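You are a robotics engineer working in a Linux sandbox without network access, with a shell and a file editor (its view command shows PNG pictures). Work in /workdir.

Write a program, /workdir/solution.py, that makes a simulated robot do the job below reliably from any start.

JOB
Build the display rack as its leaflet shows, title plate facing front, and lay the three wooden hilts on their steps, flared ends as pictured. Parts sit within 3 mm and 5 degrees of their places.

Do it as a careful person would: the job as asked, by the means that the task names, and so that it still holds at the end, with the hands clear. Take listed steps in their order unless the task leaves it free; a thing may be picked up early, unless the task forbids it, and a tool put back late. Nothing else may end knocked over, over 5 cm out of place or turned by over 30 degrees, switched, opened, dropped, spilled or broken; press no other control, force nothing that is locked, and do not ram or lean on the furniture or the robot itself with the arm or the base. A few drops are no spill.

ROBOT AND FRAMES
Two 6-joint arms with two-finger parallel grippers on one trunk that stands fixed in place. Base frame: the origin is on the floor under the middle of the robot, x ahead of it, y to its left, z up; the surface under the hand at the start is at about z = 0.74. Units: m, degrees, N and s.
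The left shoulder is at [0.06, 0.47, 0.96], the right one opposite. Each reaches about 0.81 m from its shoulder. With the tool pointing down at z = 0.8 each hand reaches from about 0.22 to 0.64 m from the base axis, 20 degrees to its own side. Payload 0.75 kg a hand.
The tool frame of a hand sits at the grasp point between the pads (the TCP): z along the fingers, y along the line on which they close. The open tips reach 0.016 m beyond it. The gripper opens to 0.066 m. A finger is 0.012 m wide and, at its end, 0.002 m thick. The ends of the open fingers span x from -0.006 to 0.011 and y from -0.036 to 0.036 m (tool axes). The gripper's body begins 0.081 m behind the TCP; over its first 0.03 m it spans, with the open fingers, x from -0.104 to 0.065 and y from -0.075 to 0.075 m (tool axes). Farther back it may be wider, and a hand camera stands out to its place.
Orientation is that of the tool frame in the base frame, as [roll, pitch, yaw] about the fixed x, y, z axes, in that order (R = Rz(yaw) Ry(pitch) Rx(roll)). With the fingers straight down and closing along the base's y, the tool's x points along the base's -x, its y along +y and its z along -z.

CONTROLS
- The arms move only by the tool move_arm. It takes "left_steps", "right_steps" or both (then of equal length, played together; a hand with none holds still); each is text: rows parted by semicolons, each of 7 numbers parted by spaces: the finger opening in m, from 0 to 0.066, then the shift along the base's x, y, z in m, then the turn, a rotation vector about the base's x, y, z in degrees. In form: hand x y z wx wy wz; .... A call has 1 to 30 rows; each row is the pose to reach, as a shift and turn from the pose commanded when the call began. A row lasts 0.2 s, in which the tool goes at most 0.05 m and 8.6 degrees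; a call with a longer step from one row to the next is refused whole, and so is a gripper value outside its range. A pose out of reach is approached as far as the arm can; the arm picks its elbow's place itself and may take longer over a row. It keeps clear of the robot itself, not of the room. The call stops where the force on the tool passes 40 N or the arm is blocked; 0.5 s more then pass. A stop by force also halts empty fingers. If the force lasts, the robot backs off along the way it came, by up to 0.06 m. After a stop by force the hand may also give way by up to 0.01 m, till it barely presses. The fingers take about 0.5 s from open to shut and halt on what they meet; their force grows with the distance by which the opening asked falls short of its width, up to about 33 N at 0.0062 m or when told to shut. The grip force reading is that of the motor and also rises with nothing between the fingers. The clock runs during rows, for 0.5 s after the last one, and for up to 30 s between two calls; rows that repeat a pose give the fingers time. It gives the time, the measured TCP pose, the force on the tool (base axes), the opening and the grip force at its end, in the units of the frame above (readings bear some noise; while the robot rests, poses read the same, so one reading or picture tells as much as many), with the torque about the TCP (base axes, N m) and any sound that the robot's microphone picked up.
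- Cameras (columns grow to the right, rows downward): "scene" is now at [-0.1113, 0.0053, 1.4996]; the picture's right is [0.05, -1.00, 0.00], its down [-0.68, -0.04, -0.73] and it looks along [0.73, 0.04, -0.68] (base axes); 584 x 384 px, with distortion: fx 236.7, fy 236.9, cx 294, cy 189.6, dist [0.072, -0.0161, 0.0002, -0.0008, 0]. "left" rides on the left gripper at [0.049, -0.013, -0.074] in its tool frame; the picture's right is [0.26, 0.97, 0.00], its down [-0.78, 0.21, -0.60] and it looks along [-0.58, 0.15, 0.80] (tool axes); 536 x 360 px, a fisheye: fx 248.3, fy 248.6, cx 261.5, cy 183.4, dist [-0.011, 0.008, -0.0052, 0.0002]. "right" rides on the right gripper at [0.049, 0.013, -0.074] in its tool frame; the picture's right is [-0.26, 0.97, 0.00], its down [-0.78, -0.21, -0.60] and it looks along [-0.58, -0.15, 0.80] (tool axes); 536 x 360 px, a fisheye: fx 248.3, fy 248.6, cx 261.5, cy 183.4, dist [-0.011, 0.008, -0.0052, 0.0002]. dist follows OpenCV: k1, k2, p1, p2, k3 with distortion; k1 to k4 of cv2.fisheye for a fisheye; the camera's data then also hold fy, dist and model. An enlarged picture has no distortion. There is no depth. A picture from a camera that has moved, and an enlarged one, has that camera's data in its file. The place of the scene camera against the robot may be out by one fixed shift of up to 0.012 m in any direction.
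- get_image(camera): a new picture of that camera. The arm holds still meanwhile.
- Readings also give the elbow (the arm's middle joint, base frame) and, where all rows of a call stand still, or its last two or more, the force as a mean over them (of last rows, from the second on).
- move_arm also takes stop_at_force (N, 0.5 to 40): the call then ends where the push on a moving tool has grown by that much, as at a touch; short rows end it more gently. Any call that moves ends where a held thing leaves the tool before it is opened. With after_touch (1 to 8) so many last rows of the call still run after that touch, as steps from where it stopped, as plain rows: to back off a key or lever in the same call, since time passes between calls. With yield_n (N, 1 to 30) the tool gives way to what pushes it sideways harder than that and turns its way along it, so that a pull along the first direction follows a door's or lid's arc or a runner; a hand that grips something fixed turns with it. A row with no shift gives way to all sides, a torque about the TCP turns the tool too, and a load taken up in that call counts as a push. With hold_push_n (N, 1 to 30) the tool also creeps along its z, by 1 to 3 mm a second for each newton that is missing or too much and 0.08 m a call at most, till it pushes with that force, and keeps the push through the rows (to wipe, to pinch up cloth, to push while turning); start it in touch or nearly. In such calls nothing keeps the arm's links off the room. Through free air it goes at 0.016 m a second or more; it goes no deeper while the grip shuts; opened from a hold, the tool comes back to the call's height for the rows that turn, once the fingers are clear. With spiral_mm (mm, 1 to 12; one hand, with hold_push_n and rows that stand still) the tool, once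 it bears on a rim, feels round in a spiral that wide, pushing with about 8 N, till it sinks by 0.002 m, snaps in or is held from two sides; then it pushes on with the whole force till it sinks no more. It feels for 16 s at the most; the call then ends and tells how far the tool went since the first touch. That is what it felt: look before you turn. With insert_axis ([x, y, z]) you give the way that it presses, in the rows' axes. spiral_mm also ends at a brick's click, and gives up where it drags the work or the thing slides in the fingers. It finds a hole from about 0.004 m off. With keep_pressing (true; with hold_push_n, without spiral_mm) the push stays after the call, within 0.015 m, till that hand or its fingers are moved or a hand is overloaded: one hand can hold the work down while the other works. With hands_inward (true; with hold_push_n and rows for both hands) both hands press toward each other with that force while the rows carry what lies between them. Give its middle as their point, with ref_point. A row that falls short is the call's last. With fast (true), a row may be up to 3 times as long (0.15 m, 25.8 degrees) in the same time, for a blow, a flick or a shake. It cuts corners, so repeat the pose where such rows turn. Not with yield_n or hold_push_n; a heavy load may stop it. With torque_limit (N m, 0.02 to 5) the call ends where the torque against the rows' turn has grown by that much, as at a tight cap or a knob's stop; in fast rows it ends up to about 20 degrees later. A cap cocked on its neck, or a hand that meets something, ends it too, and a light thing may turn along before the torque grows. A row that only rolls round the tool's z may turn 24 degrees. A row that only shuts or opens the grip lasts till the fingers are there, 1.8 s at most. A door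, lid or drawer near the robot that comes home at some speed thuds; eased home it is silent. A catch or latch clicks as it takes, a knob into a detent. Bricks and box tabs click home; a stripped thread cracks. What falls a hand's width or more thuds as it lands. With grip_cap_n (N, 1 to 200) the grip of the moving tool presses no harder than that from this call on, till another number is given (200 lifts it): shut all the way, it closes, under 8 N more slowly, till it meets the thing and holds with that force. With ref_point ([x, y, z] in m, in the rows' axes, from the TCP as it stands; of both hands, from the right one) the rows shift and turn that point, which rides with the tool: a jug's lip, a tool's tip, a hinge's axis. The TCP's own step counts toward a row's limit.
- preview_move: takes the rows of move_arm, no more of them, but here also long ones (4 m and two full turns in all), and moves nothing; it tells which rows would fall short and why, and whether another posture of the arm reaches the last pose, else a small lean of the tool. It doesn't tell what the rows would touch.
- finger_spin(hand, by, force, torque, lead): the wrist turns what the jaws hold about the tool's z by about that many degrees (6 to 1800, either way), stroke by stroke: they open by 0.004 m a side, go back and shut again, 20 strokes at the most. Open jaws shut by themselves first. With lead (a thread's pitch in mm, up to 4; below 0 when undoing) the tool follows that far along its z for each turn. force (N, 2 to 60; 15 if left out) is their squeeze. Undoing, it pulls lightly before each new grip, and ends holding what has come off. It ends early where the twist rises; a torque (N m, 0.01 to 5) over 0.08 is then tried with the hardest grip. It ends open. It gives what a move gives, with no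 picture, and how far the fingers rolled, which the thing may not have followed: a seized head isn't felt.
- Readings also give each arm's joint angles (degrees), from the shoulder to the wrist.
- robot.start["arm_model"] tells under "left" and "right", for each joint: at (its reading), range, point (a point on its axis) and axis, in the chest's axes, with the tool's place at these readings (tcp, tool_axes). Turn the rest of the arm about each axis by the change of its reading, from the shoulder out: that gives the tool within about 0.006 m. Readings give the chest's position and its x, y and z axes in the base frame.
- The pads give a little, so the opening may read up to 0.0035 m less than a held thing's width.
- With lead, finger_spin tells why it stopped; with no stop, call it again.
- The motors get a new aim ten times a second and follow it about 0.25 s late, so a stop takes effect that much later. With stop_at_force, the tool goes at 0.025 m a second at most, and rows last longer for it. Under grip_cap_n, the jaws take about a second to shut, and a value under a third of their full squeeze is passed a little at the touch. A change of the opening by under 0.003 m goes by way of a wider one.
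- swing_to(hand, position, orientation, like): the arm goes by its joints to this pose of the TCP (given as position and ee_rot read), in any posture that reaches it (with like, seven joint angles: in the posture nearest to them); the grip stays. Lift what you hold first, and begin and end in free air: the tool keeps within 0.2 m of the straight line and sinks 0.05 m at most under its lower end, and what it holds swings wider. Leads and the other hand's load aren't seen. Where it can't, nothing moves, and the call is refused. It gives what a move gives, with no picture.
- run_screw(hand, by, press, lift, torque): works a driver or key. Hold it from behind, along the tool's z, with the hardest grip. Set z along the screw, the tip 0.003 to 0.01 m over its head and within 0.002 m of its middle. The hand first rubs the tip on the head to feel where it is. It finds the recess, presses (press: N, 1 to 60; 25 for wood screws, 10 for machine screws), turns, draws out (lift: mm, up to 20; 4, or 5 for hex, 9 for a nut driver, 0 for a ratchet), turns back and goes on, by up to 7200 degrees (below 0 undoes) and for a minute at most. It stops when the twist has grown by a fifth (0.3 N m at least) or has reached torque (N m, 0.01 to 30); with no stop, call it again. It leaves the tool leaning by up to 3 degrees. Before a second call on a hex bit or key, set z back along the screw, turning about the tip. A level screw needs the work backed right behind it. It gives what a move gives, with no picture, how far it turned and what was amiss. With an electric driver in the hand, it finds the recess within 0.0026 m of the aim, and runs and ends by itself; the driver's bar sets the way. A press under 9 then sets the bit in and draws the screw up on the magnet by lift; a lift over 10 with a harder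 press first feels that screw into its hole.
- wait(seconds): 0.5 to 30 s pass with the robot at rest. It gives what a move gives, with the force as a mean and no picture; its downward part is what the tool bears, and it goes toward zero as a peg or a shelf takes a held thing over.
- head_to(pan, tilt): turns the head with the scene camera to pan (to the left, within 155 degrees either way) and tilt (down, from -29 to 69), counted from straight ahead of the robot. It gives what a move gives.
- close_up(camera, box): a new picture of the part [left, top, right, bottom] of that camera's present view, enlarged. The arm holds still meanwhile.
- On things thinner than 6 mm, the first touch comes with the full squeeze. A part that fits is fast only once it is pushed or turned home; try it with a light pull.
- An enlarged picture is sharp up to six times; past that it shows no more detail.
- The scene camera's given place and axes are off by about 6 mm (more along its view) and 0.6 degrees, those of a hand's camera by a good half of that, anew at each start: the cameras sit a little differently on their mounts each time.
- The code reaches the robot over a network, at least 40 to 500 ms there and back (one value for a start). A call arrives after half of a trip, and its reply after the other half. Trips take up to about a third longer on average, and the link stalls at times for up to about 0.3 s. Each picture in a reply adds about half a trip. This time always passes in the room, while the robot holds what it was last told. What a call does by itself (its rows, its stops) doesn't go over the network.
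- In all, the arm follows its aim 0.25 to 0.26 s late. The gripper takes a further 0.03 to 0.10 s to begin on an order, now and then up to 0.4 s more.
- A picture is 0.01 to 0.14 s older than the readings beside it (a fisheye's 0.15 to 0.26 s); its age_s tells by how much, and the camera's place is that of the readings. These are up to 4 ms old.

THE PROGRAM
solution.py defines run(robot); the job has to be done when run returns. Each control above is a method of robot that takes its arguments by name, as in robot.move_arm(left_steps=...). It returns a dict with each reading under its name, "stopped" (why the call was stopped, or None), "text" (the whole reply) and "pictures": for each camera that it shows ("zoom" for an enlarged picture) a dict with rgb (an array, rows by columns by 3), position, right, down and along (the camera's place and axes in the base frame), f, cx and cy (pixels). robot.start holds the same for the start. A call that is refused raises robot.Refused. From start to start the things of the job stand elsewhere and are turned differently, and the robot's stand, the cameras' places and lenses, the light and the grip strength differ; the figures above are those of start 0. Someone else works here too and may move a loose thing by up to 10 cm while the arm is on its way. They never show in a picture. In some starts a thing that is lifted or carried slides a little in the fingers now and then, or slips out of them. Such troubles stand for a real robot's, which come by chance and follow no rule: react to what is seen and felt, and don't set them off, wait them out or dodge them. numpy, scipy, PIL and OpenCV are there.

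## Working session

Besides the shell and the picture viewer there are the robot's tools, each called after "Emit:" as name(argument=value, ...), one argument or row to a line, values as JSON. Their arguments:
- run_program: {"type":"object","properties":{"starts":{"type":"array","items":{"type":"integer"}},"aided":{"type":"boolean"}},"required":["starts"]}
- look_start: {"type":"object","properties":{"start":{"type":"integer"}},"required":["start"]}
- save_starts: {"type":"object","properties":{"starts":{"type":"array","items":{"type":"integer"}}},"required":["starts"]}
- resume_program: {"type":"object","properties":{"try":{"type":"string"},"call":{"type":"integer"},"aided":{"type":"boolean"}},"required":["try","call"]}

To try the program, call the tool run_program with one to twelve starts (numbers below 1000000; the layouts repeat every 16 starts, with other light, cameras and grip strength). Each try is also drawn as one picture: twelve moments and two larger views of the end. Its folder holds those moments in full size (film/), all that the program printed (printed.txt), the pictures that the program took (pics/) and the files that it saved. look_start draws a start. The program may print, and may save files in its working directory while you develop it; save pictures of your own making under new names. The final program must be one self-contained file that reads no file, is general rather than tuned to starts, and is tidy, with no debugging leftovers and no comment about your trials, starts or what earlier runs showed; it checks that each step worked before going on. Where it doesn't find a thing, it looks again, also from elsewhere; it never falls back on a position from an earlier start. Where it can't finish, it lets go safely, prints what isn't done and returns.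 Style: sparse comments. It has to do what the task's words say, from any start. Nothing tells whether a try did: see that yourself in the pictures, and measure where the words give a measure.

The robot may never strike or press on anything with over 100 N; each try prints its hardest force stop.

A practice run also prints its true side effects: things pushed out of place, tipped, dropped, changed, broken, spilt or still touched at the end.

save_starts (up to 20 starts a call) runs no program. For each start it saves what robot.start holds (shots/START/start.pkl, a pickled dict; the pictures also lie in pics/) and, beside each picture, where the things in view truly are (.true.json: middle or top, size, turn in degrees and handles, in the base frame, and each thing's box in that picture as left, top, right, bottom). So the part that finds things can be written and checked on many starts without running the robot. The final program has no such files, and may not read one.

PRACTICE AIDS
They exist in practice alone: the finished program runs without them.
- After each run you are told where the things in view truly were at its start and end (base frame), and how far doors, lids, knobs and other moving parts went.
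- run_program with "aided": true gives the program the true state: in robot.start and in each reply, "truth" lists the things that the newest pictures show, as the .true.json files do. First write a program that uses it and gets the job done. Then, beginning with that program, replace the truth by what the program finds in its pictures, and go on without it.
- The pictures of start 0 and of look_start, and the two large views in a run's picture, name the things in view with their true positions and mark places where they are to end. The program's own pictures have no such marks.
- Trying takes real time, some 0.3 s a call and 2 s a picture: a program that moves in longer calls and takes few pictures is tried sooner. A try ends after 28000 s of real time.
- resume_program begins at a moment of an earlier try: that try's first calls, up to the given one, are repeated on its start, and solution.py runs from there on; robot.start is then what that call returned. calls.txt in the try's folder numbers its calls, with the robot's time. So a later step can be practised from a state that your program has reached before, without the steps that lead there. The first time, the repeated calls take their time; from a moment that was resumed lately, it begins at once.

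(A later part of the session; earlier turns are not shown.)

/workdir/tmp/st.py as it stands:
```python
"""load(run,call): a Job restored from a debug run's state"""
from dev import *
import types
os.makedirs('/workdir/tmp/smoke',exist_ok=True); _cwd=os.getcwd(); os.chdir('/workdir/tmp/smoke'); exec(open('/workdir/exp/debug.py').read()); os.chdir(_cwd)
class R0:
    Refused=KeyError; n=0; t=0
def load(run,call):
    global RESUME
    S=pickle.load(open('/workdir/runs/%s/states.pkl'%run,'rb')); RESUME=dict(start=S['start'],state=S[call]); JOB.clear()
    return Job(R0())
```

```bash
cd /workdir && cat src/i_job.py; cat runs/035_start110/printed.txt; ls runs/035_start110/pics | head -40; wc -l runs/035_start110/calls.txt
```

```text
# ---------------------------------------------------------------- the job

STILL = spread([0.45, 0.3, 0.45], [0.6, 0.9, 0.6])
SNUG = spread([1.5, 0.5, 1.5], [1.2, 3, 1.2])
SLID = spread([6, 0.6, 6], [2, 13, 2])


class Job:
    def __init__(self, robot):
        self.robot, self.bench = robot, Bench(robot)
        self.arms = {}
        for side in SIDES:
            Arm(robot, side, self.arms)
        self.goals = leaflet(self.bench.kinds, self.bench.plinth)

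    # -- getting about

    def obstacles(self, arm):
        other = self.arms[-arm.side]
        return self.bench.obstacles([arm.held], other.body(other.q))

    def go(self, arm, T, opening=None):
        q = arm.solve(T, margin=0.0)
        if q is None:
            raise Trouble("the %s arm doesn't reach that far" % arm.name)
        arm.follow(arm.route(q, self.obstacles(arm), opening), opening=opening)

    def park(self, arm):
        if not arm.resting:
            arm.follow(arm.route(arm.rest, self.obstacles(arm)))

    def move_by(self, arm, *shifts, **options):
        """Takes the first of these shifts that the arm can make."""
        for shift in shifts:
            T = shifted(arm.tool.world, shift)
            if arm.line(T) is not None:
                return arm.glide(T, **options)

    def stand_off(self, arm, T, opening):
        """A pose behind a grasp from which the hand can look before it is near anything."""
        obstacles, poses = self.obstacles(arm), [backed(T, mm) for mm in (BACK_OFF, 60, 80, 100, 30)]
        poses = [P for P in poses if arm.line(P, T) is not None] or [T]
        return max(poses, key=lambda P: obstacles.clearance(arm.hand(P, opening), 15 * MM))

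    def withdraw(self, arm):
        back = -arm.tool.world[:3, 2]
        self.move_by(arm, back * BACK_OFF * MM, back * 25 * MM, 30 * MM * EZ, touching=True)

    # -- seeing

    def silhouette(self, *arms):
        return [Frame(T, shape=shape, grow=2 * MM) for arm in arms
                for T, shape in arm.hand(arm.tool.world, arm.width) + arm.limbs(arm.q)]

    def locate(self, arm, view, landmarks):
        """Fits a hand's camera to things that stand still."""
        doubt = arm.doubt
        view.bystanders = arm.fingers + self.silhouette(self.arms[-arm.side])
        for arm.doubt in (doubt, 9 * doubt):
            arm.predict()
            fit = Fit([view], landmarks, self.bench.blockers, [arm.camera])
            if np.sqrt(np.diag(arm.expected)[:3].max()) * view.f[0] > 0.37:
                fit.search()
            quality, count = fit.refine().quality()
            if quality > 0.45:
                return True
            if count < 150:
                break
        arm.doubt = doubt
        arm.predict()
        return False

    def look(self, arm, parts=(), goal=None):
        """Fits the cameras and the parts within their priors. At a goal the head and the idle hand look too."""
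        bench, other, views, free, located = self.bench, self.arms[-arm.side], [], list(parts), []
        landmarks = [t for t in bench.things if t not in parts]
        if goal:
            views.append(bench.close_up(goal.focus, self.silhouette(*self.arms.values())))
            free += [bench.head] + goal.expect_hosts()
        if goal and other.resting:
            view = other.picture(goal.focus)
            if self.locate(other, view, landmarks):
                views, located = views + [view], [other]
        views.insert(0, arm.picture(goal.focus if goal and arm.resting else None))
        located += [arm] * self.locate(arm, views[0], landmarks)
        for part in parts:
            Fit(views, [part], bench.blockers, [part]).search(3, 800)
        fit = Fit(views, bench.things, bench.blockers, [a.camera for a in located] + free).refine()
        for a in located:
            a.learn()
        for view in views:
            bench.balance([view])
        for part in parts:
            part.rate(fit)
        return fit

    def look_at_held(self, arm, goal=None):
        start = arm.held.T
        self.refit(arm, self.look(arm, [arm.expect_held(STILL, start)], goal), start)

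    def refit(self, arm, fit, start):
        """Takes the part to sit in the fingers as it did, unless another pose fits clearly better."""
        part = arm.held
        best = part.merit, part.T
        for sigma, doubt, enough, count, least in ((SNUG, 0.03, 0.72, 800, 0), (SLID, 0.06, 0.6, 3000, 35)):
            if best[0] < enough and fit.quality(part)[1] >= least:
                arm.expect_held(sigma, start)
                part.rate(Fit(fit.views, [part], self.bench.blockers, [part]).search(4, count).refine())
                best = (part.merit, part.T) if part.merit > best[0] + doubt else best
        part.merit, part.T = best

    def stand_back(self):
        for arm in self.arms.values():
            self.park(arm)

    def inspect(self, goal, part):
        """Looks at a part near its seat with the hands out of the way."""
        self.stand_back()
        self.look(self.arms[1], [part.loosen(spread(3, 3))], goal)

    def survey(self, kinds):
        self.stand_back()
        views = self.bench.photograph(self.silhouette(*self.arms.values()))
        self.bench.hunt(kinds, views)
        return views

    def get_bearings(self):
        for arm in self.arms.values():
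            arm.follow([arm.rest])
        base = self.bench.find_kit()
        for arm in self.arms.values():
            arm.base = base
            arm.place(arm.q)
        self.survey(self.bench.kinds)
        for arm in self.arms.values():
            arm.overlook(np.array([10, -40 * arm.side, 80]) * MM)
            for x, y, yaw, tilt in ((-0.12, 0.2, 0, 5), (-0.06, 0.26, 80, 20), (-0.1, 0.13, -80, -20)):
                T = pose([x, y * arm.side, 0.2], rot(EZ, yaw * arm.side) @ rot(EY, -tilt) @ DOWN)
                if arm.solve(T) is not None:
                    self.go(arm, T)
                    view = self.look(arm).views[0]
                    if arm.mount_quality < 0.85:
                        arm.calibrate(view)
            self.park(arm)

    def search(self, goal):
        """Looks for parts: from the head, also in the seat into which one may have fallen, then with the hands."""
        bench, kind = self.bench, goal.kind
        views = self.survey([kind])
        bench.adopt([bench.examine(kind, at(*d) @ goal.world, views, FALLEN) for d in goal.perches], 0.55)
        for area in (kind.last_seen[:2] + [[-0.12], [0.12]], AREA):
            if not bench.loose(kind):
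                bench.hunt([kind], views, area, thorough=True, enough=0.55)
        spots = grid((-0.26, -0.5), (0.24, 0.52), 0.17)
        for spot in sorted(spots, key=lambda p: np.linalg.norm(p[:2] - kind.last_seen[:2])):
            if bench.loose(kind):
                return
            for arm in sorted(self.arms.values(), key=lambda a: -a.side * spot[1]):
                T = self.vantage(arm, spot)
                if T is not None:
                    self.park(self.arms[-arm.side])
                    self.go(arm, T, WIDEST)
                    bench.hunt([kind], self.look(arm).views, spot[:2] + [[-0.11], [0.11]], thorough=True, enough=0.55)
                    break
        if not bench.loose(kind):
            raise Trouble("no %s is to be found" % kind.name)

    def vantage(self, arm, spot, distance=0.25):
        """A pose of the tool from which the camera looks down on the spot."""
        options, obstacles = [], self.obstacles(arm)
        for yaw, lean in itertools.product(range(0, 360, 30), (-40, -20, 0, 20)):
            R = rot(EZ, yaw) @ rot(EX, 180 + lean)
            T = pose(spot, R) @ pose(-distance * unit([0, -0.25, 1])) @ arm.tool.T
            options.append((0.3 * strain(arm, T) + ((lean + 14) / 25) ** 2, T))

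        def exact(low, T, _):
            return (low if obstacles.clearance(arm.body(arm.solve(T, margin=0.02), WIDEST)) > 25 * MM else NEVER), T

        return cheapest(options, exact)[1]

    def sight(self, arm, part):
        """Whether a loose part still lies as it did. If not, the view is searched for it."""
        bench, before = self.bench, part.world
        views = self.look(arm, [part.loosen(spread(2.5, 2.5))]).views
        if part.merit < 0.6:
            bench.parts.remove(part)
            again = bench.examine(part.kind, before, views, TUMBLED)
            if again.merit > part.merit + 0.04:
                part.T, part.merit = again.T, again.merit
            count, reach = len(bench.parts), 0.015 if part.merit > 0.48 else 0.12
            bench.hunt([part.kind], views, part.centre[:2] + [[-reach], [reach]], True, max(0.55, part.merit + 0.07))
            if any(p.near(part, part.kind.radius) for p in bench.parts[count:]):
                return False
            if part.merit < 0.45 or not bench.missing(part.kind):
                bench.forget([part])
                return False
            bench.parts.append(part)
        distance, turn = gap(before @ pose(part.kind.centre), part.world @ pose(part.kind.centre))
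        return distance < 8 * MM and turn < 10

    # -- taking and giving

    def approach(self, arm, part, grasp):
        """Gets onto the line of the grasp, goes nearer along it and looks again."""
        T = part.world @ grasp.T
        x, y, z = apply(inv(T), arm.tool.world[:3, 3]) / MM
        if np.hypot(x, y) > 4:
            arm.glide(backed(T, max(-z, 20)))
        arm.glide(backed(T, 20))
        self.look(arm, [part.loosen(spread(0.8, 0.7))])
        if part.merit < 0.3:
            self.miss(arm, part, grasp)

    def miss(self, arm, part, grasp):
        part.misses.append(grasp.T)
        arm.grip(grasp.opening)
        self.withdraw(arm)
        raise Trouble("the %s wasn't caught" % part.name)

    def close_on(self, arm, part, grasp):
        for back in (9, 3, 0):
            arm.glide(backed(part.world @ grasp.T, back), rest=back == 0)
        T = part.world @ grasp.T
        if gap(arm.tool.world, T)[0] > 1.5 * MM:
            arm.inch(arm.tool.world[:3, 3], [T[:3, 3]], T[:3, 2])
        arm.grip(0)
        other_tips = apply(inv(T) @ self.arms[-arm.side].tool.world, TIP * MM) / MM - TIP
        if arm.width > grasp.width + 1.4 and np.linalg.norm(other_tips) < 22:
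            # The fingers may have shut on those of the other hand.
            T = T @ at(-2.5 * np.sign(other_tips[0]), 0, 0)
            arm.grip(grasp.opening)
            arm.inch(arm.tool.world[:3, 3], [T[:3, 3]], T[:3, 1])
            arm.grip(0)
        if not max(EMPTY, 0.85 * grasp.square.width - 2) < arm.width < grasp.width + 1.4:
            self.miss(arm, part, grasp)
        grasp = grasp.square if arm.width < grasp.square.width + 1.4 else grasp
        between_fingers = inv(arm.tool.world) @ T
        part.parent, part.T = arm.camera, arm.tool.T @ pose(between_fingers[:3, 3] * [1, 0, 1]) @ inv(grasp.T)
        arm.held = part

    def pick(self, arm, part, grasp, goal):
        engaged = goal.engaged(part)
        self.park(self.arms[-arm.side])
        self.go(arm, self.stand_off(arm, part.world @ grasp.T, grasp.opening), grasp.opening)
        if not self.sight(arm, part):
            part.kind.last_seen = part.centre
            return
        self.approach(arm, part, grasp)
        self.close_on(arm, part, grasp)
        if not engaged:
            self.move_by(arm, 22 * MM * EZ, 12 * MM * EZ, speed=0.25, touching=True)
            self.move_by(arm, 50 * MM * EZ, 25 * MM * EZ)
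        self.look_at_held(arm, goal if engaged else None)

    def rake(self, arm, part, ends):
        """Draws a part nearer that no grasp gets at, to be found anew."""
        centre = part.centre
        self.park(self.arms[-arm.side])
        self.go(arm, shifted(backed(ends[0], 40), 30 * MM * EZ), 30)
        if self.sight(arm, part):
            first, last = (shifted(T, (part.centre - centre) * [1, 1, 0]) for T in ends)
            arm.glide(shifted(first @ at(0, 7, 0), 20 * MM * EZ), opening=0)
            self.look(arm)
            feeling = [blend(first, last, 0.04 * k) @ at(0, y, 0) for k, y in enumerate((7, -7, 7))]
            for T in feeling + [last]:
                arm.glide(shifted(T, -5 * MM * EZ), 0.15, touching=True)
            arm.glide(shifted(last, 50 * MM * EZ), touching=True)
            arm.grip(30)
            self.bench.lose(part)

    def let_go(self, arm, by=10, bearing=True):
        part, arm.held = arm.held, None
        if part.parent is arm.camera:
            part.attach(None)
        if bearing:
            arm.relax()
        arm.grip(min(arm.width + by, WIDEST))
        self.withdraw(arm)

    def hand_over(self, giver, X, grasp):
        taker, part = self.arms[-giver.side], giver.held
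        self.park(taker)
        self.go(giver, giver.tool_for(X))
        self.look_at_held(giver)
        self.go(taker, self.stand_off(taker, part.world @ grasp.T, grasp.opening), grasp.opening)
        start = part.T
        fit = self.look(taker, [part.loosen(spread(1, 0.7))])
        if part.merit < 0.4:
            self.refit(giver, fit, start)
        if gap(start, part.T)[1] > 8:
            return
        self.approach(taker, part, grasp)
        self.close_on(taker, part, grasp)
        self.let_go(giver, 14)
        self.park(giver)
        self.look_at_held(taker)

    def put_down(self, arm, goal):
        """Lays what the hand holds on a free spot, turned much as it is needed, to be found and taken anew."""
        part, kind, obstacles = arm.held, arm.held.kind, self.obstacles(arm)
        shoulder, options = apply(arm.base, arm.chain.shoulder), []
        ahead = arm.tool.world[:3, 2]
        downs = [max(((part.world @ S)[:3, :3] @ unit(d) for S in kind.turns), key=(ahead - 0.3 * EZ).dot)
                 for d in kind.downs[:2]]
        for down, lean, yaw in itertools.product(downs, (0, 0.3, 3), range(0, 360, 30)):
            R = align(down + lean * ahead, -EZ) @ part.world[:3, :3]
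            rest = kind.resting(rot(EZ, yaw + np.degrees(np.arctan2(R[0, 1], R[1, 1]))) @ R)
            turn = min(gap(rest @ S, goal.world)[1] for S in kind.turns) / 30 + 50 * lean
            if apply(arm.tool_for(rest), arm.tool.shape.points)[:, 2].min() < 0:
                continue
            for spot in grid((-0.14, -0.39), (0.29, 0.37), 0.04):
                X = shifted(rest, spot + 3 * MM * EZ)
                far = (np.linalg.norm((spot - shoulder)[:2]) - 0.44) / 0.08
                body = [(shifted(X, 7 * MM * EZ), kind.shape)]
                if abs(far) < 3 and obstacles.clearance(body, 5 * MM, 4 * MM) > 4 * MM:
                    effort = sum(strain(arm, arm.tool_for(shifted(X, up * EZ))) for up in (0, 0.05))
                    options.append((turn + far ** 2 + effort, X))

        def exact(cost, X, _):
            body = arm.hand(arm.tool_for(X), arm.width + 10) + [(shifted(X, 7 * MM * EZ), part.shape)]
            return cost + 3 * tight(obstacles, body), X

        X = cheapest(options, exact, most=300)[1]
        if X is not None:
            self.go(arm, arm.tool_for(shifted(X, 0.05 * EZ)))
            arm.glide(arm.tool_for(shifted(X, -3 * MM * EZ)), 0.25, touching=True)
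        self.let_go(arm)
        self.bench.lose(part)

    # -- setting in

    def slant(self, arm, goal):
        """A sideways drift for the approach that keeps the big joints turning one way and the part clear."""
        q, obstacles = arm.solve(arm.tool_for(goal.before(0)), margin=0.0), self.obstacles(arm)
        if q is None:
            raise Trouble("the %s arm doesn't reach the place" % arm.name)
        rates = np.linalg.inv(arm.motion(q, apply(goal.before(0), goal.nose)))[:3, :3]

        def worth(u):
            margin = np.abs(rates @ (goal.way - u)) / np.linalg.norm(np.cross(rates, goal.way), axis=1)
            X = goal.before(14, 14 * MM * u)
            room = obstacles.clearance([(X, goal.kind.shape)] + arm.hand(arm.tool_for(X), arm.width), 5 * MM)
            return min(margin.min(), 0.2) + 0.08 * room / MM

        return max((0.22 * rot(goal.way, a) @ EX for a in range(0, 360, 30)), key=worth)

    def stir(self, arm, goal, due):
        ring = [goal.across(60 * k) * goal.catch * (0.4 + k / 14) for k in range(13)]
        moves = [goal.before(0, r) @ inv(goal.before(0)) for r in ring]
        arm.stir(apply(arm.held.world, goal.nose), due, goal.way, moves)

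    def enter(self, arm, goal, bias):
        """Brings the nose into the hole, stirring it where it bears on the rim."""
        part, way = arm.held, goal.way
        u = self.slant(arm, goal) * goal.leaves
        for attempt in range(9):
            aim = bias + goal.across(137.5 * attempt) * 0.75 * np.sqrt(max(attempt - 1, 0))

            def stop(mm):
                return goal.before(mm, (aim + u * max(mm - 1, 0)) * MM)

            def lag():
                return (due - apply(part.world, goal.nose)) @ way / MM

            arm.glide(arm.tool_for(stop(goal.lead_in)), touching=True)
            arm.glide(arm.tool_for(stop(7.5)), 0.15, rest=1, touching=not goal.leaves)
            self.look_at_held(arm, goal)
            if part.merit < 0.35:
                raise Trouble("the %s can't be seen in the fingers" % part.name)
            nose = apply(part.world, goal.nose)
            if gap(part.world, stop(7.5))[1] > goal.skew:
                continue
            for stage in ([4.5], [2]):
                targets = [apply(stop(mm), goal.nose) for mm in stage]
                due = arm.inch(nose, targets if goal.leaves else [nose + way * (way @ (targets[0] - nose))], way)
                nose = due + 0.55 * (apply(part.world, goal.nose) - due)
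            if np.linalg.norm(np.cross(nose - targets[0], way)) > goal.catch:
                continue
            aside = (nose - targets[0]) * (not goal.leaves)
            for stage in goal.probes:
                nose = due = arm.inch(nose, [apply(stop(mm), goal.nose) + aside for mm in stage], way)
                if lag() > goal.give:
                    self.stir(arm, goal, due)
                if lag() > goal.give:
                    break
            else:
                return
        raise Trouble("the %s doesn't go in" % part.name)

    def press_home(self, arm, goal):
        for push, near in ((4, 1.5), (6, 2), (8, 3)):
            shift = goal.way * (goal.error(arm.held.world)[0] + push) * MM
            due = apply(arm.held.world, goal.nose) + shift
            self.move_by(arm, shift, speed=0.1, touching=True)
            if push > 4:
                self.stir(arm, goal, due)
            arm.relax()
            self.look_at_held(arm, goal)
            short = goal.error(arm.held.world)[0]
            if short < near:
                return short > -3
        return False

    def slide_home(self, arm, goal):
        """Keeps the fingers on the line through the windows. Where the rail binds, it eases off and tries higher."""
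        part, way, binds, fresh = arm.held, goal.way, 0, 0
        for _ in range(30):
            if fresh <= 0 or goal.error(part.world)[0] < 8:
                self.look_at_held(arm, goal)
                fresh = 3
            short = goal.error(part.world)[0]
            if abs(short) < goal.tolerance:
                return True
            local = apply(inv(part.world), apply(arm.tool.world, TIP * MM)) * EX
            held, line = apply(part.world, local), apply(goal.world, local) - way * short * MM
            step = way * np.clip(short, -12, 12) * MM
            target = held + 0.6 * (line + EZ * (0, 2, -1, 3.5)[binds] * MM - held)
            due = arm.inch(held, [target + step * s for s in (0.5, 1)], way)
            fresh -= 1
            if (due - apply(part.world, local)) @ unit(step) > 4 * MM:
                binds, fresh = binds + 1, 0
                arm.relax()
                self.move_by(arm, -3 * MM * unit(step), speed=0.15, touching=True)
                if binds > 3:
                    break
        raise Trouble("the rail binds")

    def push_home(self, goal, part):
        """Pushes the rail along with shut fingertips: held fast, it would bind between the two windows."""
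        sign, extra = np.sign(goal.short(part)), 0.0
        way = goal.way * sign

        def end():
            return goal.ends(part)[int(sign < 0)]

        def touching(point):
            return pose(point - R @ tip, R)

        arm, R, tip = Planner(self.bench, self.arms, goal).prod(end(), way, abs(goal.short(part)))
        self.park(self.arms[-arm.side])
        self.go(arm, touching(end() - 20 * MM * way), 0)
        self.look(arm, [part.loosen(spread(1, 0.5))], goal)
        arm.glide(touching(end() - 6 * MM * way))
        self.look(arm, [part.loosen(spread(1, 0.5))], goal)
        for _ in range(18):
            rest = sign * goal.short(part)
            if rest < 0.5 * MM or goal.stage([part]) is not goal:
                break
            step = min(rest - 2.5 * MM, 12 * MM) if rest > 5 * MM else rest - 0.2 * MM
            target = end() + way * (step + extra)
            arm.glide(touching(target - 2 * MM * way), 0.12, touching=True)
            if rest < 5 * MM:
                for share in (0.6, 1):
                    point = apply(arm.tool.world, tip)
                    arm.inch(point, [point + share * way * (way @ (target - point))], way)
            reached = apply(arm.tool.world, tip)
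            part.T = shifted(part.T, way * max(way @ (reached - end()) - extra, 0))
            arm.glide(touching(reached - 5 * MM * way), 0.15, touching=True)
            self.look(arm, [part.loosen(spread([0.5, 2, 0.5], 0.4))], goal)
            extra = np.clip(way @ (reached - end()), -2 * MM, 3 * MM)
        self.withdraw(arm)
        arm.grip(30)

    def insert(self, arm, goal):
        part, bias = arm.held, np.zeros(3)
        for _ in range(3):
            if goal.error(part.world)[0] > goal.depth - 3:
                self.enter(arm, goal, bias)
            if (self.press_home if goal.firm else self.slide_home)(arm, goal):
                return
            # A long tenon that leans has one end in its slot and the other on the rim.
            lean = np.cross(goal.way, logr(part.world[:3, :3] @ goal.world[:3, :3].T))
            bias = bias + unit(lean) * (part.kind.radius > 0.04 and np.linalg.norm(lean) > 0.05)
            arm.glide(arm.tool_for(goal.before(8)), touching=True)
        raise Trouble("the %s jams" % part.name)

    def lay(self, arm, goal):
        """Centres the hilt and lowers it till it all but lies in its saddles: under a push it would slide along."""
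        part = arm.held
        for attempt in range(10):
            if not attempt or gap(part.world, goal.world)[1] > goal.skew:
                arm.glide(arm.tool_for(goal.before(0)), 0.3, rest=1, touching=True)
            else:
                arm.inch(part.world[:3, 3], [goal.before(2 - goal.depth)[:3, 3]], goal.way)
            self.look_at_held(arm, goal)
            short, aside = goal.error(part.world)
            if short < 3 and (np.abs(aside) < [2, 0.9, 1]).all():
                return
        if short > 6:
            raise Trouble("the %s doesn't come down on its saddles" % part.name)

    def set_in(self, arm, goal):
        part, laid = arm.held, isinstance(goal, Cradle)
        if not goal.engaged(part):
            high = arm.tool_for(goal.before(35))
            self.go(arm, high if arm.solve(high) is not None else arm.tool_for(goal.before(20)))
            self.look_at_held(arm, goal)
        (self.lay if laid else self.insert)(arm, goal)
        self.let_go(arm, bearing=not laid)
        self.look(arm, [part.loosen(spread(1.2, 1.2))], goal)

    # -- the steps

    def advance(self, goal):
        """Does what comes next for this goal."""
        arm, parts = next((a for a in self.arms.values() if a.held), None), self.bench.loose(goal.kind)
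        if isinstance(goal, Tie):
            part = parts[0]
            self.let_go(arm) if arm else self.push_home(goal, part)
        elif arm is None:
            return self.fetch(goal, parts)
        else:
            part = arm.held
            if not goal.engaged(part) and not self.ready(arm, goal):
                return
            self.park(self.arms[-arm.side])
            self.set_in(arm, goal)
        if part.merit < 0.4:
            self.inspect(goal, part)
        if isinstance(goal, Title) and goal.met(part, 0):
            self.stand_back()
            goal.read(part, self.bench.close_up(goal.focus, []))
        self.judge(goal, part)

    def fetch(self, goal, parts):
        planner = Planner(self.bench, self.arms, goal)
        plan = planner.fetch(parts) or planner.snatch(parts)
        if plan is None:
            plan = planner.rake(parts)
            if plan is None:
                self.bench.forget(parts)
                raise Trouble("no hand gets at the %s" % goal.kind.name)
            return self.rake(*plan)
        self.pick(*plan, goal)
        arm, part, grasp = plan
        if arm.held and grasp.square is not grasp and (arm.width > grasp.square.width + 1.4 or part.merit < 0.55):
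            self.put_down(arm, goal)

    def judge(self, goal, part, slack=0.0):
        if part.merit < 0.4:
            self.bench.lose(part)
        elif goal.met(part, slack):
            goal.book(part)

    def ready(self, arm, goal):
        """Whether the grasp will do for the goal. If not, the part changes hands or is laid down."""
        part, planner = arm.held, Planner(self.bench, self.arms, goal)
        grasp = Grasp(inv(part.world) @ arm.tool.world, arm.width + 1)
        plan = planner.onward(arm, grasp, 1)[1]
        plan = planner.onward(arm, grasp, 2)[1] if plan is None else plan
        if plan is None:
            self.put_down(arm, goal)
        elif isinstance(plan, tuple):
            self.hand_over(arm, *plan)
        else:
            part.T = part.T @ inv(plan)
            return True

    def recover(self, goal, give_up):
        """Forgets a part that has slipped out. Giving up, the hand parts with what it holds."""
        for arm in self.arms.values():
            if arm.held and arm.width < EMPTY:
                self.bench.lose(arm.held)
                arm.held = None
                arm.grip(30)
            if arm.held and give_up:
                self.let_go(arm) if goal.engaged(arm.held) else self.put_down(arm, goal)

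    def achieve(self, goal):
        troubles, shaken, known = 0, False, 1
        for _ in range(30):
            try:
                if shaken:
                    self.recover(goal, troubles % 2 == 0)
                    shaken = False
                    if isinstance(goal, Hole) and troubles % 2 == 0:
                        self.review(goal.host)
                if len(self.bench.loose(goal.kind)) < known:
                    self.search(goal)
                parts = self.bench.loose(goal.kind)
                known = len(parts)
                self.advance(goal.stage(parts))
                if goal.part:
                    return
            except Trouble as trouble:
                print("%s: %s" % (goal.name, trouble))
                troubles, shaken = troubles + 1, True
                if troubles > 8 or goal.host.part is None:
                    break
        raise Trouble("the %s isn't in place" % goal.name)

    def work(self):
        self.get_bearings()
        for goal in self.goals:
            self.achieve(goal)
        for goal in self.goals:
            if isinstance(goal, Cradle):
                self.review(goal)

    def review(self, goal):
        """Sees that a part is still in its place, and puts it back if it isn't."""
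        part = goal.reopen()
        self.inspect(goal, part)
        self.judge(goal, part, 0.7)
        if not goal.part:
            self.achieve(goal)

    def retire(self):
        """Lays down whatever is still held and takes the hands away."""
        for goal in [g for g in self.goals if g.part is None][:1] * 2:
            with contextlib.suppress(Trouble):
                self.recover(goal, True)
        for arm in self.arms.values():
            with contextlib.suppress(Trouble):
                if arm.held:
                    self.let_go(arm)
                self.park(arm)


def run(robot):
    job = Job(robot)
    try:
        job.work()
        print("The rack is built.")
    except (Trouble, robot.Refused, ValueError, LookupError, cv2.error) as trouble:
        print("Stopped: %s. Not done: %s." % (trouble, ", ".join(g.name for g in job.goals if g.part is None)))
    job.retire()
left saddle of step 1: no saddle is to be found
left saddle of step 1: no saddle is to be found
left saddle of step 1: no saddle is to be found
left saddle of step 1: no saddle is to be found
left saddle of step 1: no saddle is to be found
left saddle of step 1: no saddle is to be found
left saddle of step 1: no saddle is to be found
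left saddle of step 1: no saddle is to be found
left saddle of step 1: no saddle is to be found
Stopped: the left saddle of step 1 isn't in place. Not done: left saddle of step 1, title plate, cream hilt, red hilt, brown hilt.
000_left.json
000_left.png
000_right.json
000_right.png
000_scene.json
000_scene.png
007_scene.json
007_scene.png
008_zoom.json
008_zoom.png
009_zoom.json
009_zoom.png
010_zoom.json
010_zoom.png
011_zoom.json
011_zoom.png
012_zoom.json
012_zoom.png
013_zoom.json
013_zoom.png
016_right.json
016_right.png
018_right.json
018_right.png
022_right.json
022_right.png
026_left.json
026_left.png
029_left.json
029_left.png
033_left.json
033_left.png
038_left.json
038_left.png
040_left.json
040_left.png
048_left.json
048_left.png
051_left.json
051_left.png
1149 runs/035_start110/calls.txt
```

View /workdir/runs/035_start110/film.png

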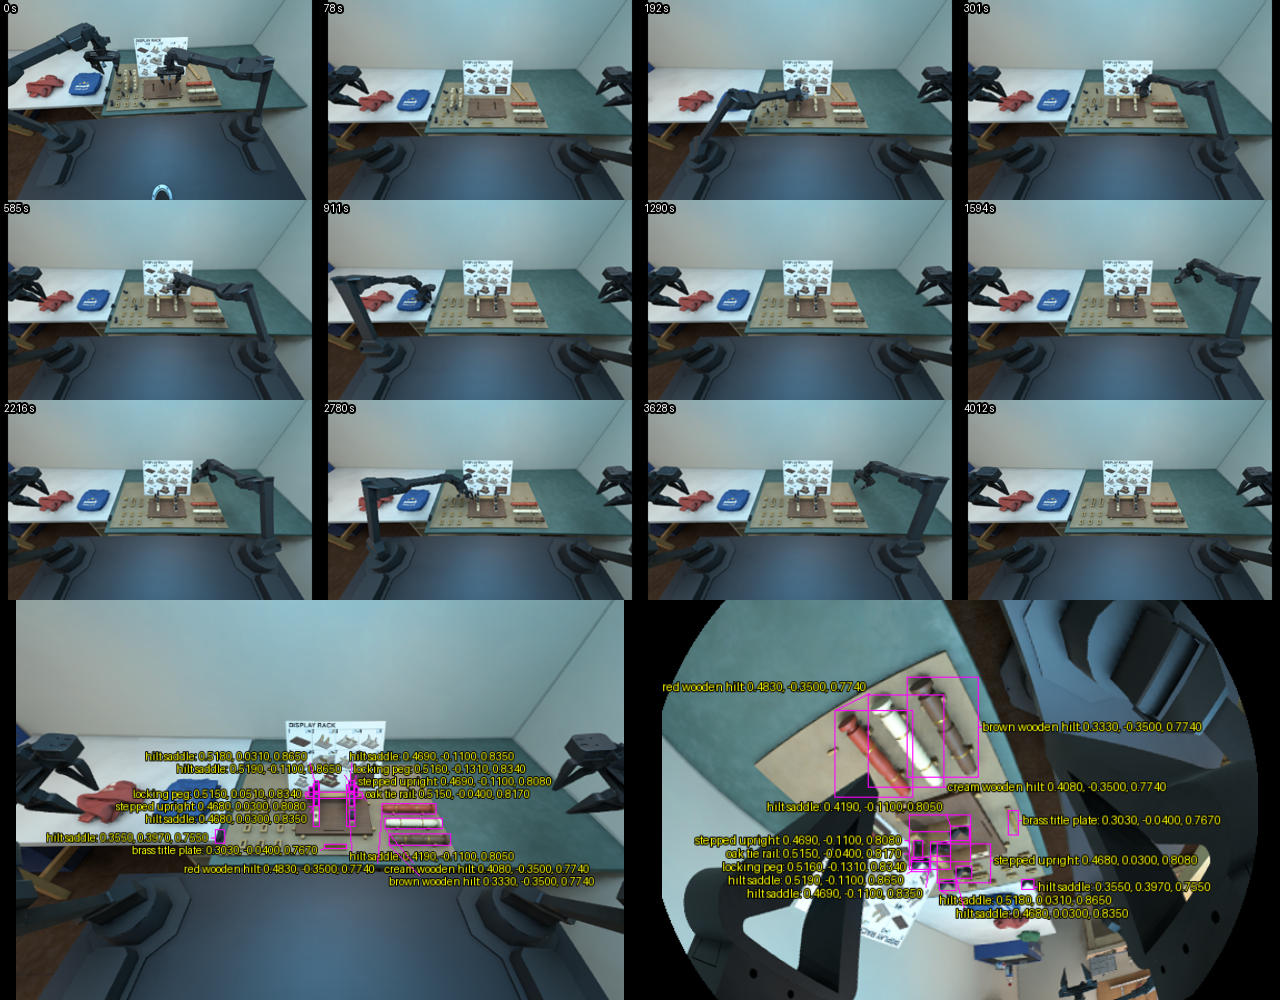

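```bash
cd /workdir && cat tmp/t9.py; cat tmp/v.py; ls src; cat build.py; grep -n "class Kind" -A95 src/*.py | cut -d- -f3- | cut -c1-125
```

```text
import sys,re,time,glob; sys.path.insert(0,'tmp')
from st import *
from PIL import Image
j=load('033_start9',878); b=j.bench; g=j.goals[-1]; a=j.arms[-1]; b.parts.remove(a.held); a.held=None
def pic(n):
    d=json.load(open('runs/033_start9/pics/%d_zoom.json'%n)); d['rgb']=np.array(Image.open('runs/033_start9/pics/%d_zoom.png'%n).convert('RGB')); return d
ns=[int(f.split('/')[-1][:-10]) for f in glob.glob('runs/033_start9/pics/*_zoom.json')]
ns=sorted(n for n in ns if 955<n<990 and pic(n)['position'][2]>1.4); print([(n,round(pic(n)['f'])) for n in ns])
f=min(pic(n)['f'] for n in ns); V=[View(pic(n),b.head) for n in ns if pic(n)['f']<f*1.05]; b.balance(V); print(len(V))
for d in [(0,0,0)]+[(9*i,6*k,4) for i,k in CORNERS]+[(9,0,4),(-9,0,4)]:
    for sg in (FALLEN,TUMBLED):
        t=time.time(); p=b.examine(g.kind,shifted(g.world,np.array(d)*MM),V,sg); print(d,'%.2f'%p.merit,(p.centre*1000).round(),b.overlaps(p),'%.1fs'%(time.time()-t))
b.adopt([b.examine(g.kind,at(*d)@g.world,V,FALLEN) for d in g.perches],0.55)
arm,part,gr=Planner(b,j.arms,g).fetch(b.loose(g.kind)); print(arm.name,part.centre,toolinfo(part.world@gr.T))
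j=load('033_start9',468); g=j.goals[4]; arm=j.arms[1]; P=Planner(j.bench,j.arms,g); print(P.onward(arm,Grasp(inv(arm.held.world)@arm.tool.world,arm.width+1),1))
j=load('033_start9',454); g=j.goals[4]; arm,part,gr=Planner(j.bench,j.arms,g).fetch(j.bench.loose(g.kind)); print(arm.name,part.centre,toolinfo(part.world@gr.T))
import cv2,sys,numpy as np
# v.py scale cols file:l,t,r,b ...
sc=float(sys.argv[1]); cols=int(sys.argv[2]); ims=[]
for a in sys.argv[3:]:
    f,_,c=a.partition(':'); im=cv2.imread(f)
    if c: l,t,r,b=map(int,c.split(',')); im=im[t:b,l:r]
    im=cv2.resize(im,None,fx=sc,fy=sc,interpolation=cv2.INTER_CUBIC); cv2.putText(im,f.split('/')[-1],(2,12),0,0.4,(0,255,255)); ims.append(im)
w=max(i.shape[1] for i in ims);h=max(i.shape[0] for i in ims)
M=np.zeros((h*((len(ims)+cols-1)//cols),w*cols,3),np.uint8)
for k,i in enumerate(ims): M[k//cols*h:k//cols*h+i.shape[0],k%cols*w:k%cols*w+i.shape[1]]=i
cv2.imwrite('/workdir/tmp/a.png',M)
a_geom.py
b_vision.py
c_kin.py
d_parts.py
e_arm.py
f_kinds.py
g_find.py
h_plan.py
i_job.py
import sys,glob
parts=[open(f).read() for f in sorted(glob.glob('/workdir/src/*.py'))]+[open(f).read() for f in sys.argv[1:]]
open('/workdir/solution.py','w').write(''.join(parts))
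compile(''.join(parts),'solution.py','exec')
src/f_kinds.py:27:class Kind:
    """How a part looks, how it can lie and where it can be pinched.

    colour: brightness range, redness and greenness, as logarithms against the mat.
    turns: the rotations that leave it the same. downs: directions that can point down at rest.
    pinches: point, closing axis, width, how far the tips pass the point, and cost.
    blind: an axis along which it is hard to make out. notch: where a fingertip gets a hold on it.
    """

    def __init__(self, name, count, shape, colour, turns, downs, pinches, homes=(), blind=(0, 0, 0), notch=None):
        self.name, self.count, self.shape, self.colour = name, count, shape, colour
        self.downs, self.pinches, self.homes, self.blind = downs, pinches, homes, blind
        self.turns = [pose(R=R) for R in turns]
        self.centre = (shape.points.min(0) + shape.points.max(0)) / 2
        self.radius = np.linalg.norm(shape.points - self.centre, axis=1).max()
        self.pitch = np.clip(self.radius / 25, 1.4 * MM, 3 * MM)
        self.notch, self.last_seen = self.centre if notch is None else notch * MM, np.array([0, 0.35, 0])

    def grasps(self):
        found, own, turns = [], Obstacles(self.shape.solids), np.array(self.turns)
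        for (point, axis, width, depth, cost), flip, k in itertools.product(self.pinches, SIDES, range(24)):
            z = rot(axis, 15 * k) @ align(np.round(axis), axis) @ np.roll(np.round(axis), 1)
            R = np.c_[np.cross(flip * axis, z), flip * axis, z]
            T = pinching(np.array(point) * MM, R, depth)
            sight = unit(self.centre - apply(T, nominal_mount(0)[:3, 3]))
            grasp = Grasp(T, width, cost + 6 * max(abs(sight @ self.blind) - 0.6, 0))
            hand = fingers_at(T, width + 2) + grasp.open_fingers(12) + [(T, PALM_SHAPES[1])]
            twins = turns @ T
            if not any(np.abs(twins - g.T).max((1, 2)).min() < 1e-4 for g in found) and own.clearance(hand, MM, 0) > 0:
                found.append(grasp)
        return found

    def resting(self, R):
        return pose(-(R @ self.centre) * [1, 1, 0] - EZ * (self.shape.points @ R[2]).min(), R)

    def rests(self, downs):
        """Poses on the plane z = 0, turned in steps that the edge search can bridge."""
        poses = []
        for down in map(unit, downs):
            period = 360 / sum(np.allclose(S[:3, :3] @ down, down) for S in self.turns)
            count = int(np.ceil(np.radians(period) * self.radius / (3.2 * self.pitch))) if period > 20 else 1
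            R = align(down, -EZ) if down[2] < 0.99 else rot(EX, 180)
            poses += [self.resting(rot(EZ, period * k / count) @ R) for k in range(count)]
        return poses

    def leanings(self):
        """More directions that may point down where the part leans on something."""
        if self.radius > 0.05:
            return [unit(d) + 0.17 * e for d in self.downs for e in (EX, -EX, EZ, -EZ) if abs(unit(d) @ e) < 0.5]
        z, turn = 1 - (np.arange(70) + 0.5) / 35, np.arange(70) * 2.39996
        found = list(map(unit, self.downs))
        for d in np.c_[np.sqrt(1 - z * z) * np.cos(turn), np.sqrt(1 - z * z) * np.sin(turn), z]:
            if min(between(S[:3, :3] @ d, other) for other in found for S in self.turns) > 15:
                found.append(d)
        return found[len(self.downs):]

    def likeness(self, rgb, mat):
        """From 0 to 1: how like this part's colour each pixel is."""
        r, g, b = np.moveaxis(np.log((rgb + 6) / (np.float32(mat) + 6)), -1, 0)
        low, high, red, green = self.colour
        light = (r + g + b) / 3
        off = ((light - np.clip(light, low, high)) / 0.2) ** 2 + ((r - b - red) / 0.26) ** 2
        return np.exp(-0.5 * (off + ((g - (r + b) / 2 - green) / 0.14) ** 2) ** 2)


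def sorts():
    def about(axis, count):
        return [rot(axis, 360 * k / count) for k in range(count)]

    def hilt(colour, look, x):
        return Kind(colour + " hilt", 1, hilt_shape(), look, about(EZ, 24), [(1, 0, -0.02)],
                    [((0, 0, -3), EY, 33, 9, 0), ((0, 0, 23), EY, 33, 7, 4)],
                    [at(x, -310, 22) @ pose(R=rot(EX, 90 * s)) for s in SIDES])

    black = (-2.5, -0.75, -0.42, -0.04)
    upright = Kind("upright", 2, upright_shape(), (-0.25, 0.7, -0.04, 0.02), about(EZ, 1), [-EZ, EY, -EY],
                   [((8, 0, 38), EY, 19, 4, 0), ((-15, 0, 25), EY, 19, 4, 0.8), ((42, 0, 70), EY, 19, 4, 1.2),
                    ((-50, 0, 15), EY, 19, 4, 3.0), ((55, 0, 20), EY, 19, 4, 2.0),
                    ((50, 0, 72), EX, 50, 4, 3.0), ((-52, 0, 15), EZ, 30, 4, 3.0)],
                   [at(57.5, y, 16) for y in (215, 285)])
    flips = about(EZ, 2) + [rot(EX, 180), rot(EY, 180)]
    across = [(EY, 24, 3, 0), (EZ, 13.6, 3, 0.5)]
    for s in SIDES:
        across += [(rot(EX, 15 * s) @ EY, 25.2, 0.5, 14), (rot(EX, 27 * s) @ EY, 25.6, 6, 9)]
    rail = Kind("rail", 1, rail_shape(), (-0.4, 0.4, 0.33, 0.02), flips, [-EZ, EY],
                [((s, 0, 0), axis, width, depth, cost + (s / 90) ** 2) for s in (0, 28, 42, 60, 78, 104)
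                 for axis, width, depth, cost in across], [at(112.5, -305, 16.8, 90)], notch=RAIL_HOLE * EX)
    peg = Kind("peg", 2, peg_shape(), black, about(EZ, 24), [-EZ, (1, 0, 0.09), EZ],
               [((0, 0, 53), EY, 14.8, 4, 0), ((0, 0, 36.5), EY, 11.3, 4, 0), ((0, 0, 22.5), EY, 20.8, 4, 1.5),
                ((0, 0, 10), EY, 7.2, 3, 0.8), ((0, 0, 36.5), EY, 11.3, 2, 5)])
    saddle = Kind("saddle", 6, saddle_shape(), black, about(EZ, 2), [-EZ, EY, EZ, EX, (0.684, 0, -0.73)],
                  [((0, 0, 4), EY, 16, 2, 0), ((14, 0, 7), EY, 16, 3, 0.4), ((0, 0, 10), EX, 42, 3, 0.4),
                   ((0, 0, -6), EY, 9, 2, 1.0)] + [((18, 3.5 * j, 10), EZ, 20.2, 2, 1.5) for j in SIDES]
                  + [((17, 0, 9), rot(EZ, 15 * j) @ EY, 17, 2, 9) for j in SIDES], blind=EX)
    plate = Kind("title plate", 1, plate_shape(), (-0.8, 0.7, 0.5, 0.2), about(EZ, 1), [-EZ, EX],
```

```bash
cd /workdir && cat tmp/st.py | head -40; cat > tmp/t20.py <<'E'
import glob,json,numpy as np,cv2
P=np.array([0.355,0.397,0.755])
out=[]
for f in sorted(glob.glob('runs/035_start110/pics/*.json'),key=lambda f:int(f.split('/')[-1].split('_')[0])):
    d=json.load(open(f)); im=cv2.imread(f[:-4]+'png'); h,w=im.shape[:2]
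    v=P-np.array(d['position']); x,y,z=[v@np.array(d[k]) for k in('right','down','along')]
    if z<=0: continue
    if 'fisheye' in str(d.get('model')):
        r=np.hypot(x,y); th=np.arctan2(r,z); u=d['cx']+d['f']*th*x/r; vv=d['cy']+d['f']*th*y/r
    else: u=d['cx']+d['f']*x/z; vv=d['cy']+d['f']*y/z
    if 0<u<w and 0<vv<h and d['f']/np.linalg.norm(v)>700: out.append((f.split('/')[-1][:-5],int(u),int(vv),round(d['f']/np.linalg.norm(v))))
print(out)
E
./py tmp/t20.py; grep -B1 -A12 '"hilt saddle"' shots/14/pics/000_scene.true.json | tr -d ' \n' | cut -c1-1500
```

```text
"""load(run,call): a Job restored from a debug run's state"""
from dev import *
import types
os.makedirs('/workdir/tmp/smoke',exist_ok=True); _cwd=os.getcwd(); os.chdir('/workdir/tmp/smoke'); exec(open('/workdir/exp/debug.py').read()); os.chdir(_cwd)
class R0:
    Refused=KeyError; n=0; t=0
def load(run,call):
    global RESUME
    S=pickle.load(open('/workdir/runs/%s/states.pkl'%run,'rb')); RESUME=dict(start=S['start'],state=S[call]); JOB.clear()
    return Job(R0())
[('008_zoom', 171, 322, 1053), ('009_zoom', 170, 225, 1058), ('029_left', 291, 136, 701), ('038_left', 426, 4, 767), ('040_left', 461, 4, 886), ('048_left', 426, 20, 806), ('308_left', 344, 268, 1101), ('311_left', 361, 310, 1233), ('319_left', 327, 303, 977), ('454_left', 323, 179, 1549), ('457_left', 335, 201, 1766), ('464_left', 298, 228, 1277), ('512_left', 3, 151, 1112), ('521_left', 20, 197, 981), ('569_left', 262, 122, 1690), ('571_zoom', 161, 326, 1053), ('572_zoom', 161, 221, 1058), ('578_left', 266, 124, 1711), ('581_zoom', 161, 326, 1053), ('582_zoom', 161, 221, 1058), ('632_zoom', 161, 326, 1053), ('633_zoom', 161, 221, 1058), ('640_left', 104, 60, 1319), ('642_left', 97, 73, 1302), ('644_left', 76, 88, 1447), ('652_left', 117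, 46, 1181), ('685_zoom', 161, 326, 1053), ('686_zoom', 161, 221, 1058), ('692_left', 177, 123, 956), ('699_left', 98, 122, 805), ('701_left', 301, 189, 932), ('747_zoom', 161, 326, 1053), ('748_zoom', 161, 221, 1058), ('754_left', 177, 125, 949), ('761_left', 98, 122, 804), ('763_left', 300, 192, 937), ('808_zoom', 161, 326, 1053), ('809_zoom', 161, 221, 1058), ('815_left', 178, 124, 959), ('822_left', 98, 121, 804), ('824_left', 301, 190, 938), ('868_zoom', 161, 326, 1053), ('869_zoom', 161, 221, 1058), ('876_left', 177, 124, 953), ('882_left', 100, 123, 805), ('884_left', 300, 192, 937), ('928_zoom', 161, 326, 1053), ('929_zoom', 161, 221, 1058), ('935_left', 178, 124, 959), ('942_left', 99, 123, 804), ('944_left', 302, 193, 933), ('988_zoom', 161, 326, 1053), ('989_zoom', 161, 221, 1058), ('995_left', 179, 124, 956), ('1001_left', 99, 124, 804), ('1003_left', 301, 191, 936), ('1047_zoom', 161, 326, 1053), ('1048_zoom', 161, 221, 1058), ('1054_left', 178, 127, 956), ('1060_left', 100, 122, 806), ('1062_left', 300, 192, 937), ('1106_zoom', 161, 326, 1053), ('1107_zoom', 161, 221, 1058), ('1113_left', 180, 126, 956), ('1119_left', 98, 121, 803), ('1121_left', 300, 191, 938), ('1165_zoom', 161, 326, 1053), ('1166_zoom', 161, 221, 1058), ('1172_left', 179, 127, 957), ('1178_left', 100, 122, 804), ('1180_left', 301, 192, 939)]
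{"time_s":0.0,"things":[{"name":"steppedupright","centre":[0.513,0.175,0.805],"size":[0.019,0.15,0.105],"yaw":-90.0,"tilt":0,"foot_top_z":[0.753,0.858],"box":[255,171,266,216]},{"name":"steppedupright","centre":[0.513,0.245,0.805],"size":[0.019,0.15,0.105],"yaw":-90.0,"tilt":0,"foot_top_z":[0.753,0.858],"box":[235,170,249,215]},{"name":"oaktierail","centre":[0.657,-0.338,0.759],"size":[0.232,0.024,0.014],"yaw":18.0,"tilt":0,"foot_top_z":[0.752,0.766],"box":[381,170,405,202]},{"name":"lockingpeg","centre":[0.629,0.228,0.782],"size":[0.021,0.021,0.06],"yaw":-59.0,"tilt":0,"foot_top_z":[0.752,0.812],"box":[250,171,255,182]},{"name":"lockingpeg","centre":[0.401,0.264,0.782],"size":[0.021,0.021,0.06],"yaw":12.0,"tilt":0,"foot_top_z":[0.752,0.812],"box":[227,214,235,226]},{"name":"hiltsaddle","centre":[0.302,0.115,0.767],"size":[0.016,0.042,0.031],"yaw":137.0,"tilt":0,"foot_top_z":[0.752,0.783],"box":[264,241,276,255]},{"name":"hiltsaddle","centre":[0.446,0.21,0.767],"size":[0.016,0.042,0.031],"yaw":-83.0,"tilt":0,"foot_top_z":[0.752,0.783],"box":[247,206,252,219]},{"name":"hiltsaddle","centre":[0.328,0.339,0.767],"size":[0.016,0.042,0.031],"yaw":101.0,"tilt":0,"foot_top_z":[0.752,0.783],"box":[201,232,209,246]},{"name":"hiltsaddle","centre":[0.629,0.334,0.767],"size":[0.016,0.042,0.031],"yaw":-22.0,"tilt":0,"foot_top_z":[0.752,0.783],"box":[222,174,231,182]},{"name":"hiltsaddle","centre":[0.476,0.406,0.756],"size":[0.016,0.042,0.031],"yaw":180.0,"tilt":59,"foot_top_z":[0.73,0.782]
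```

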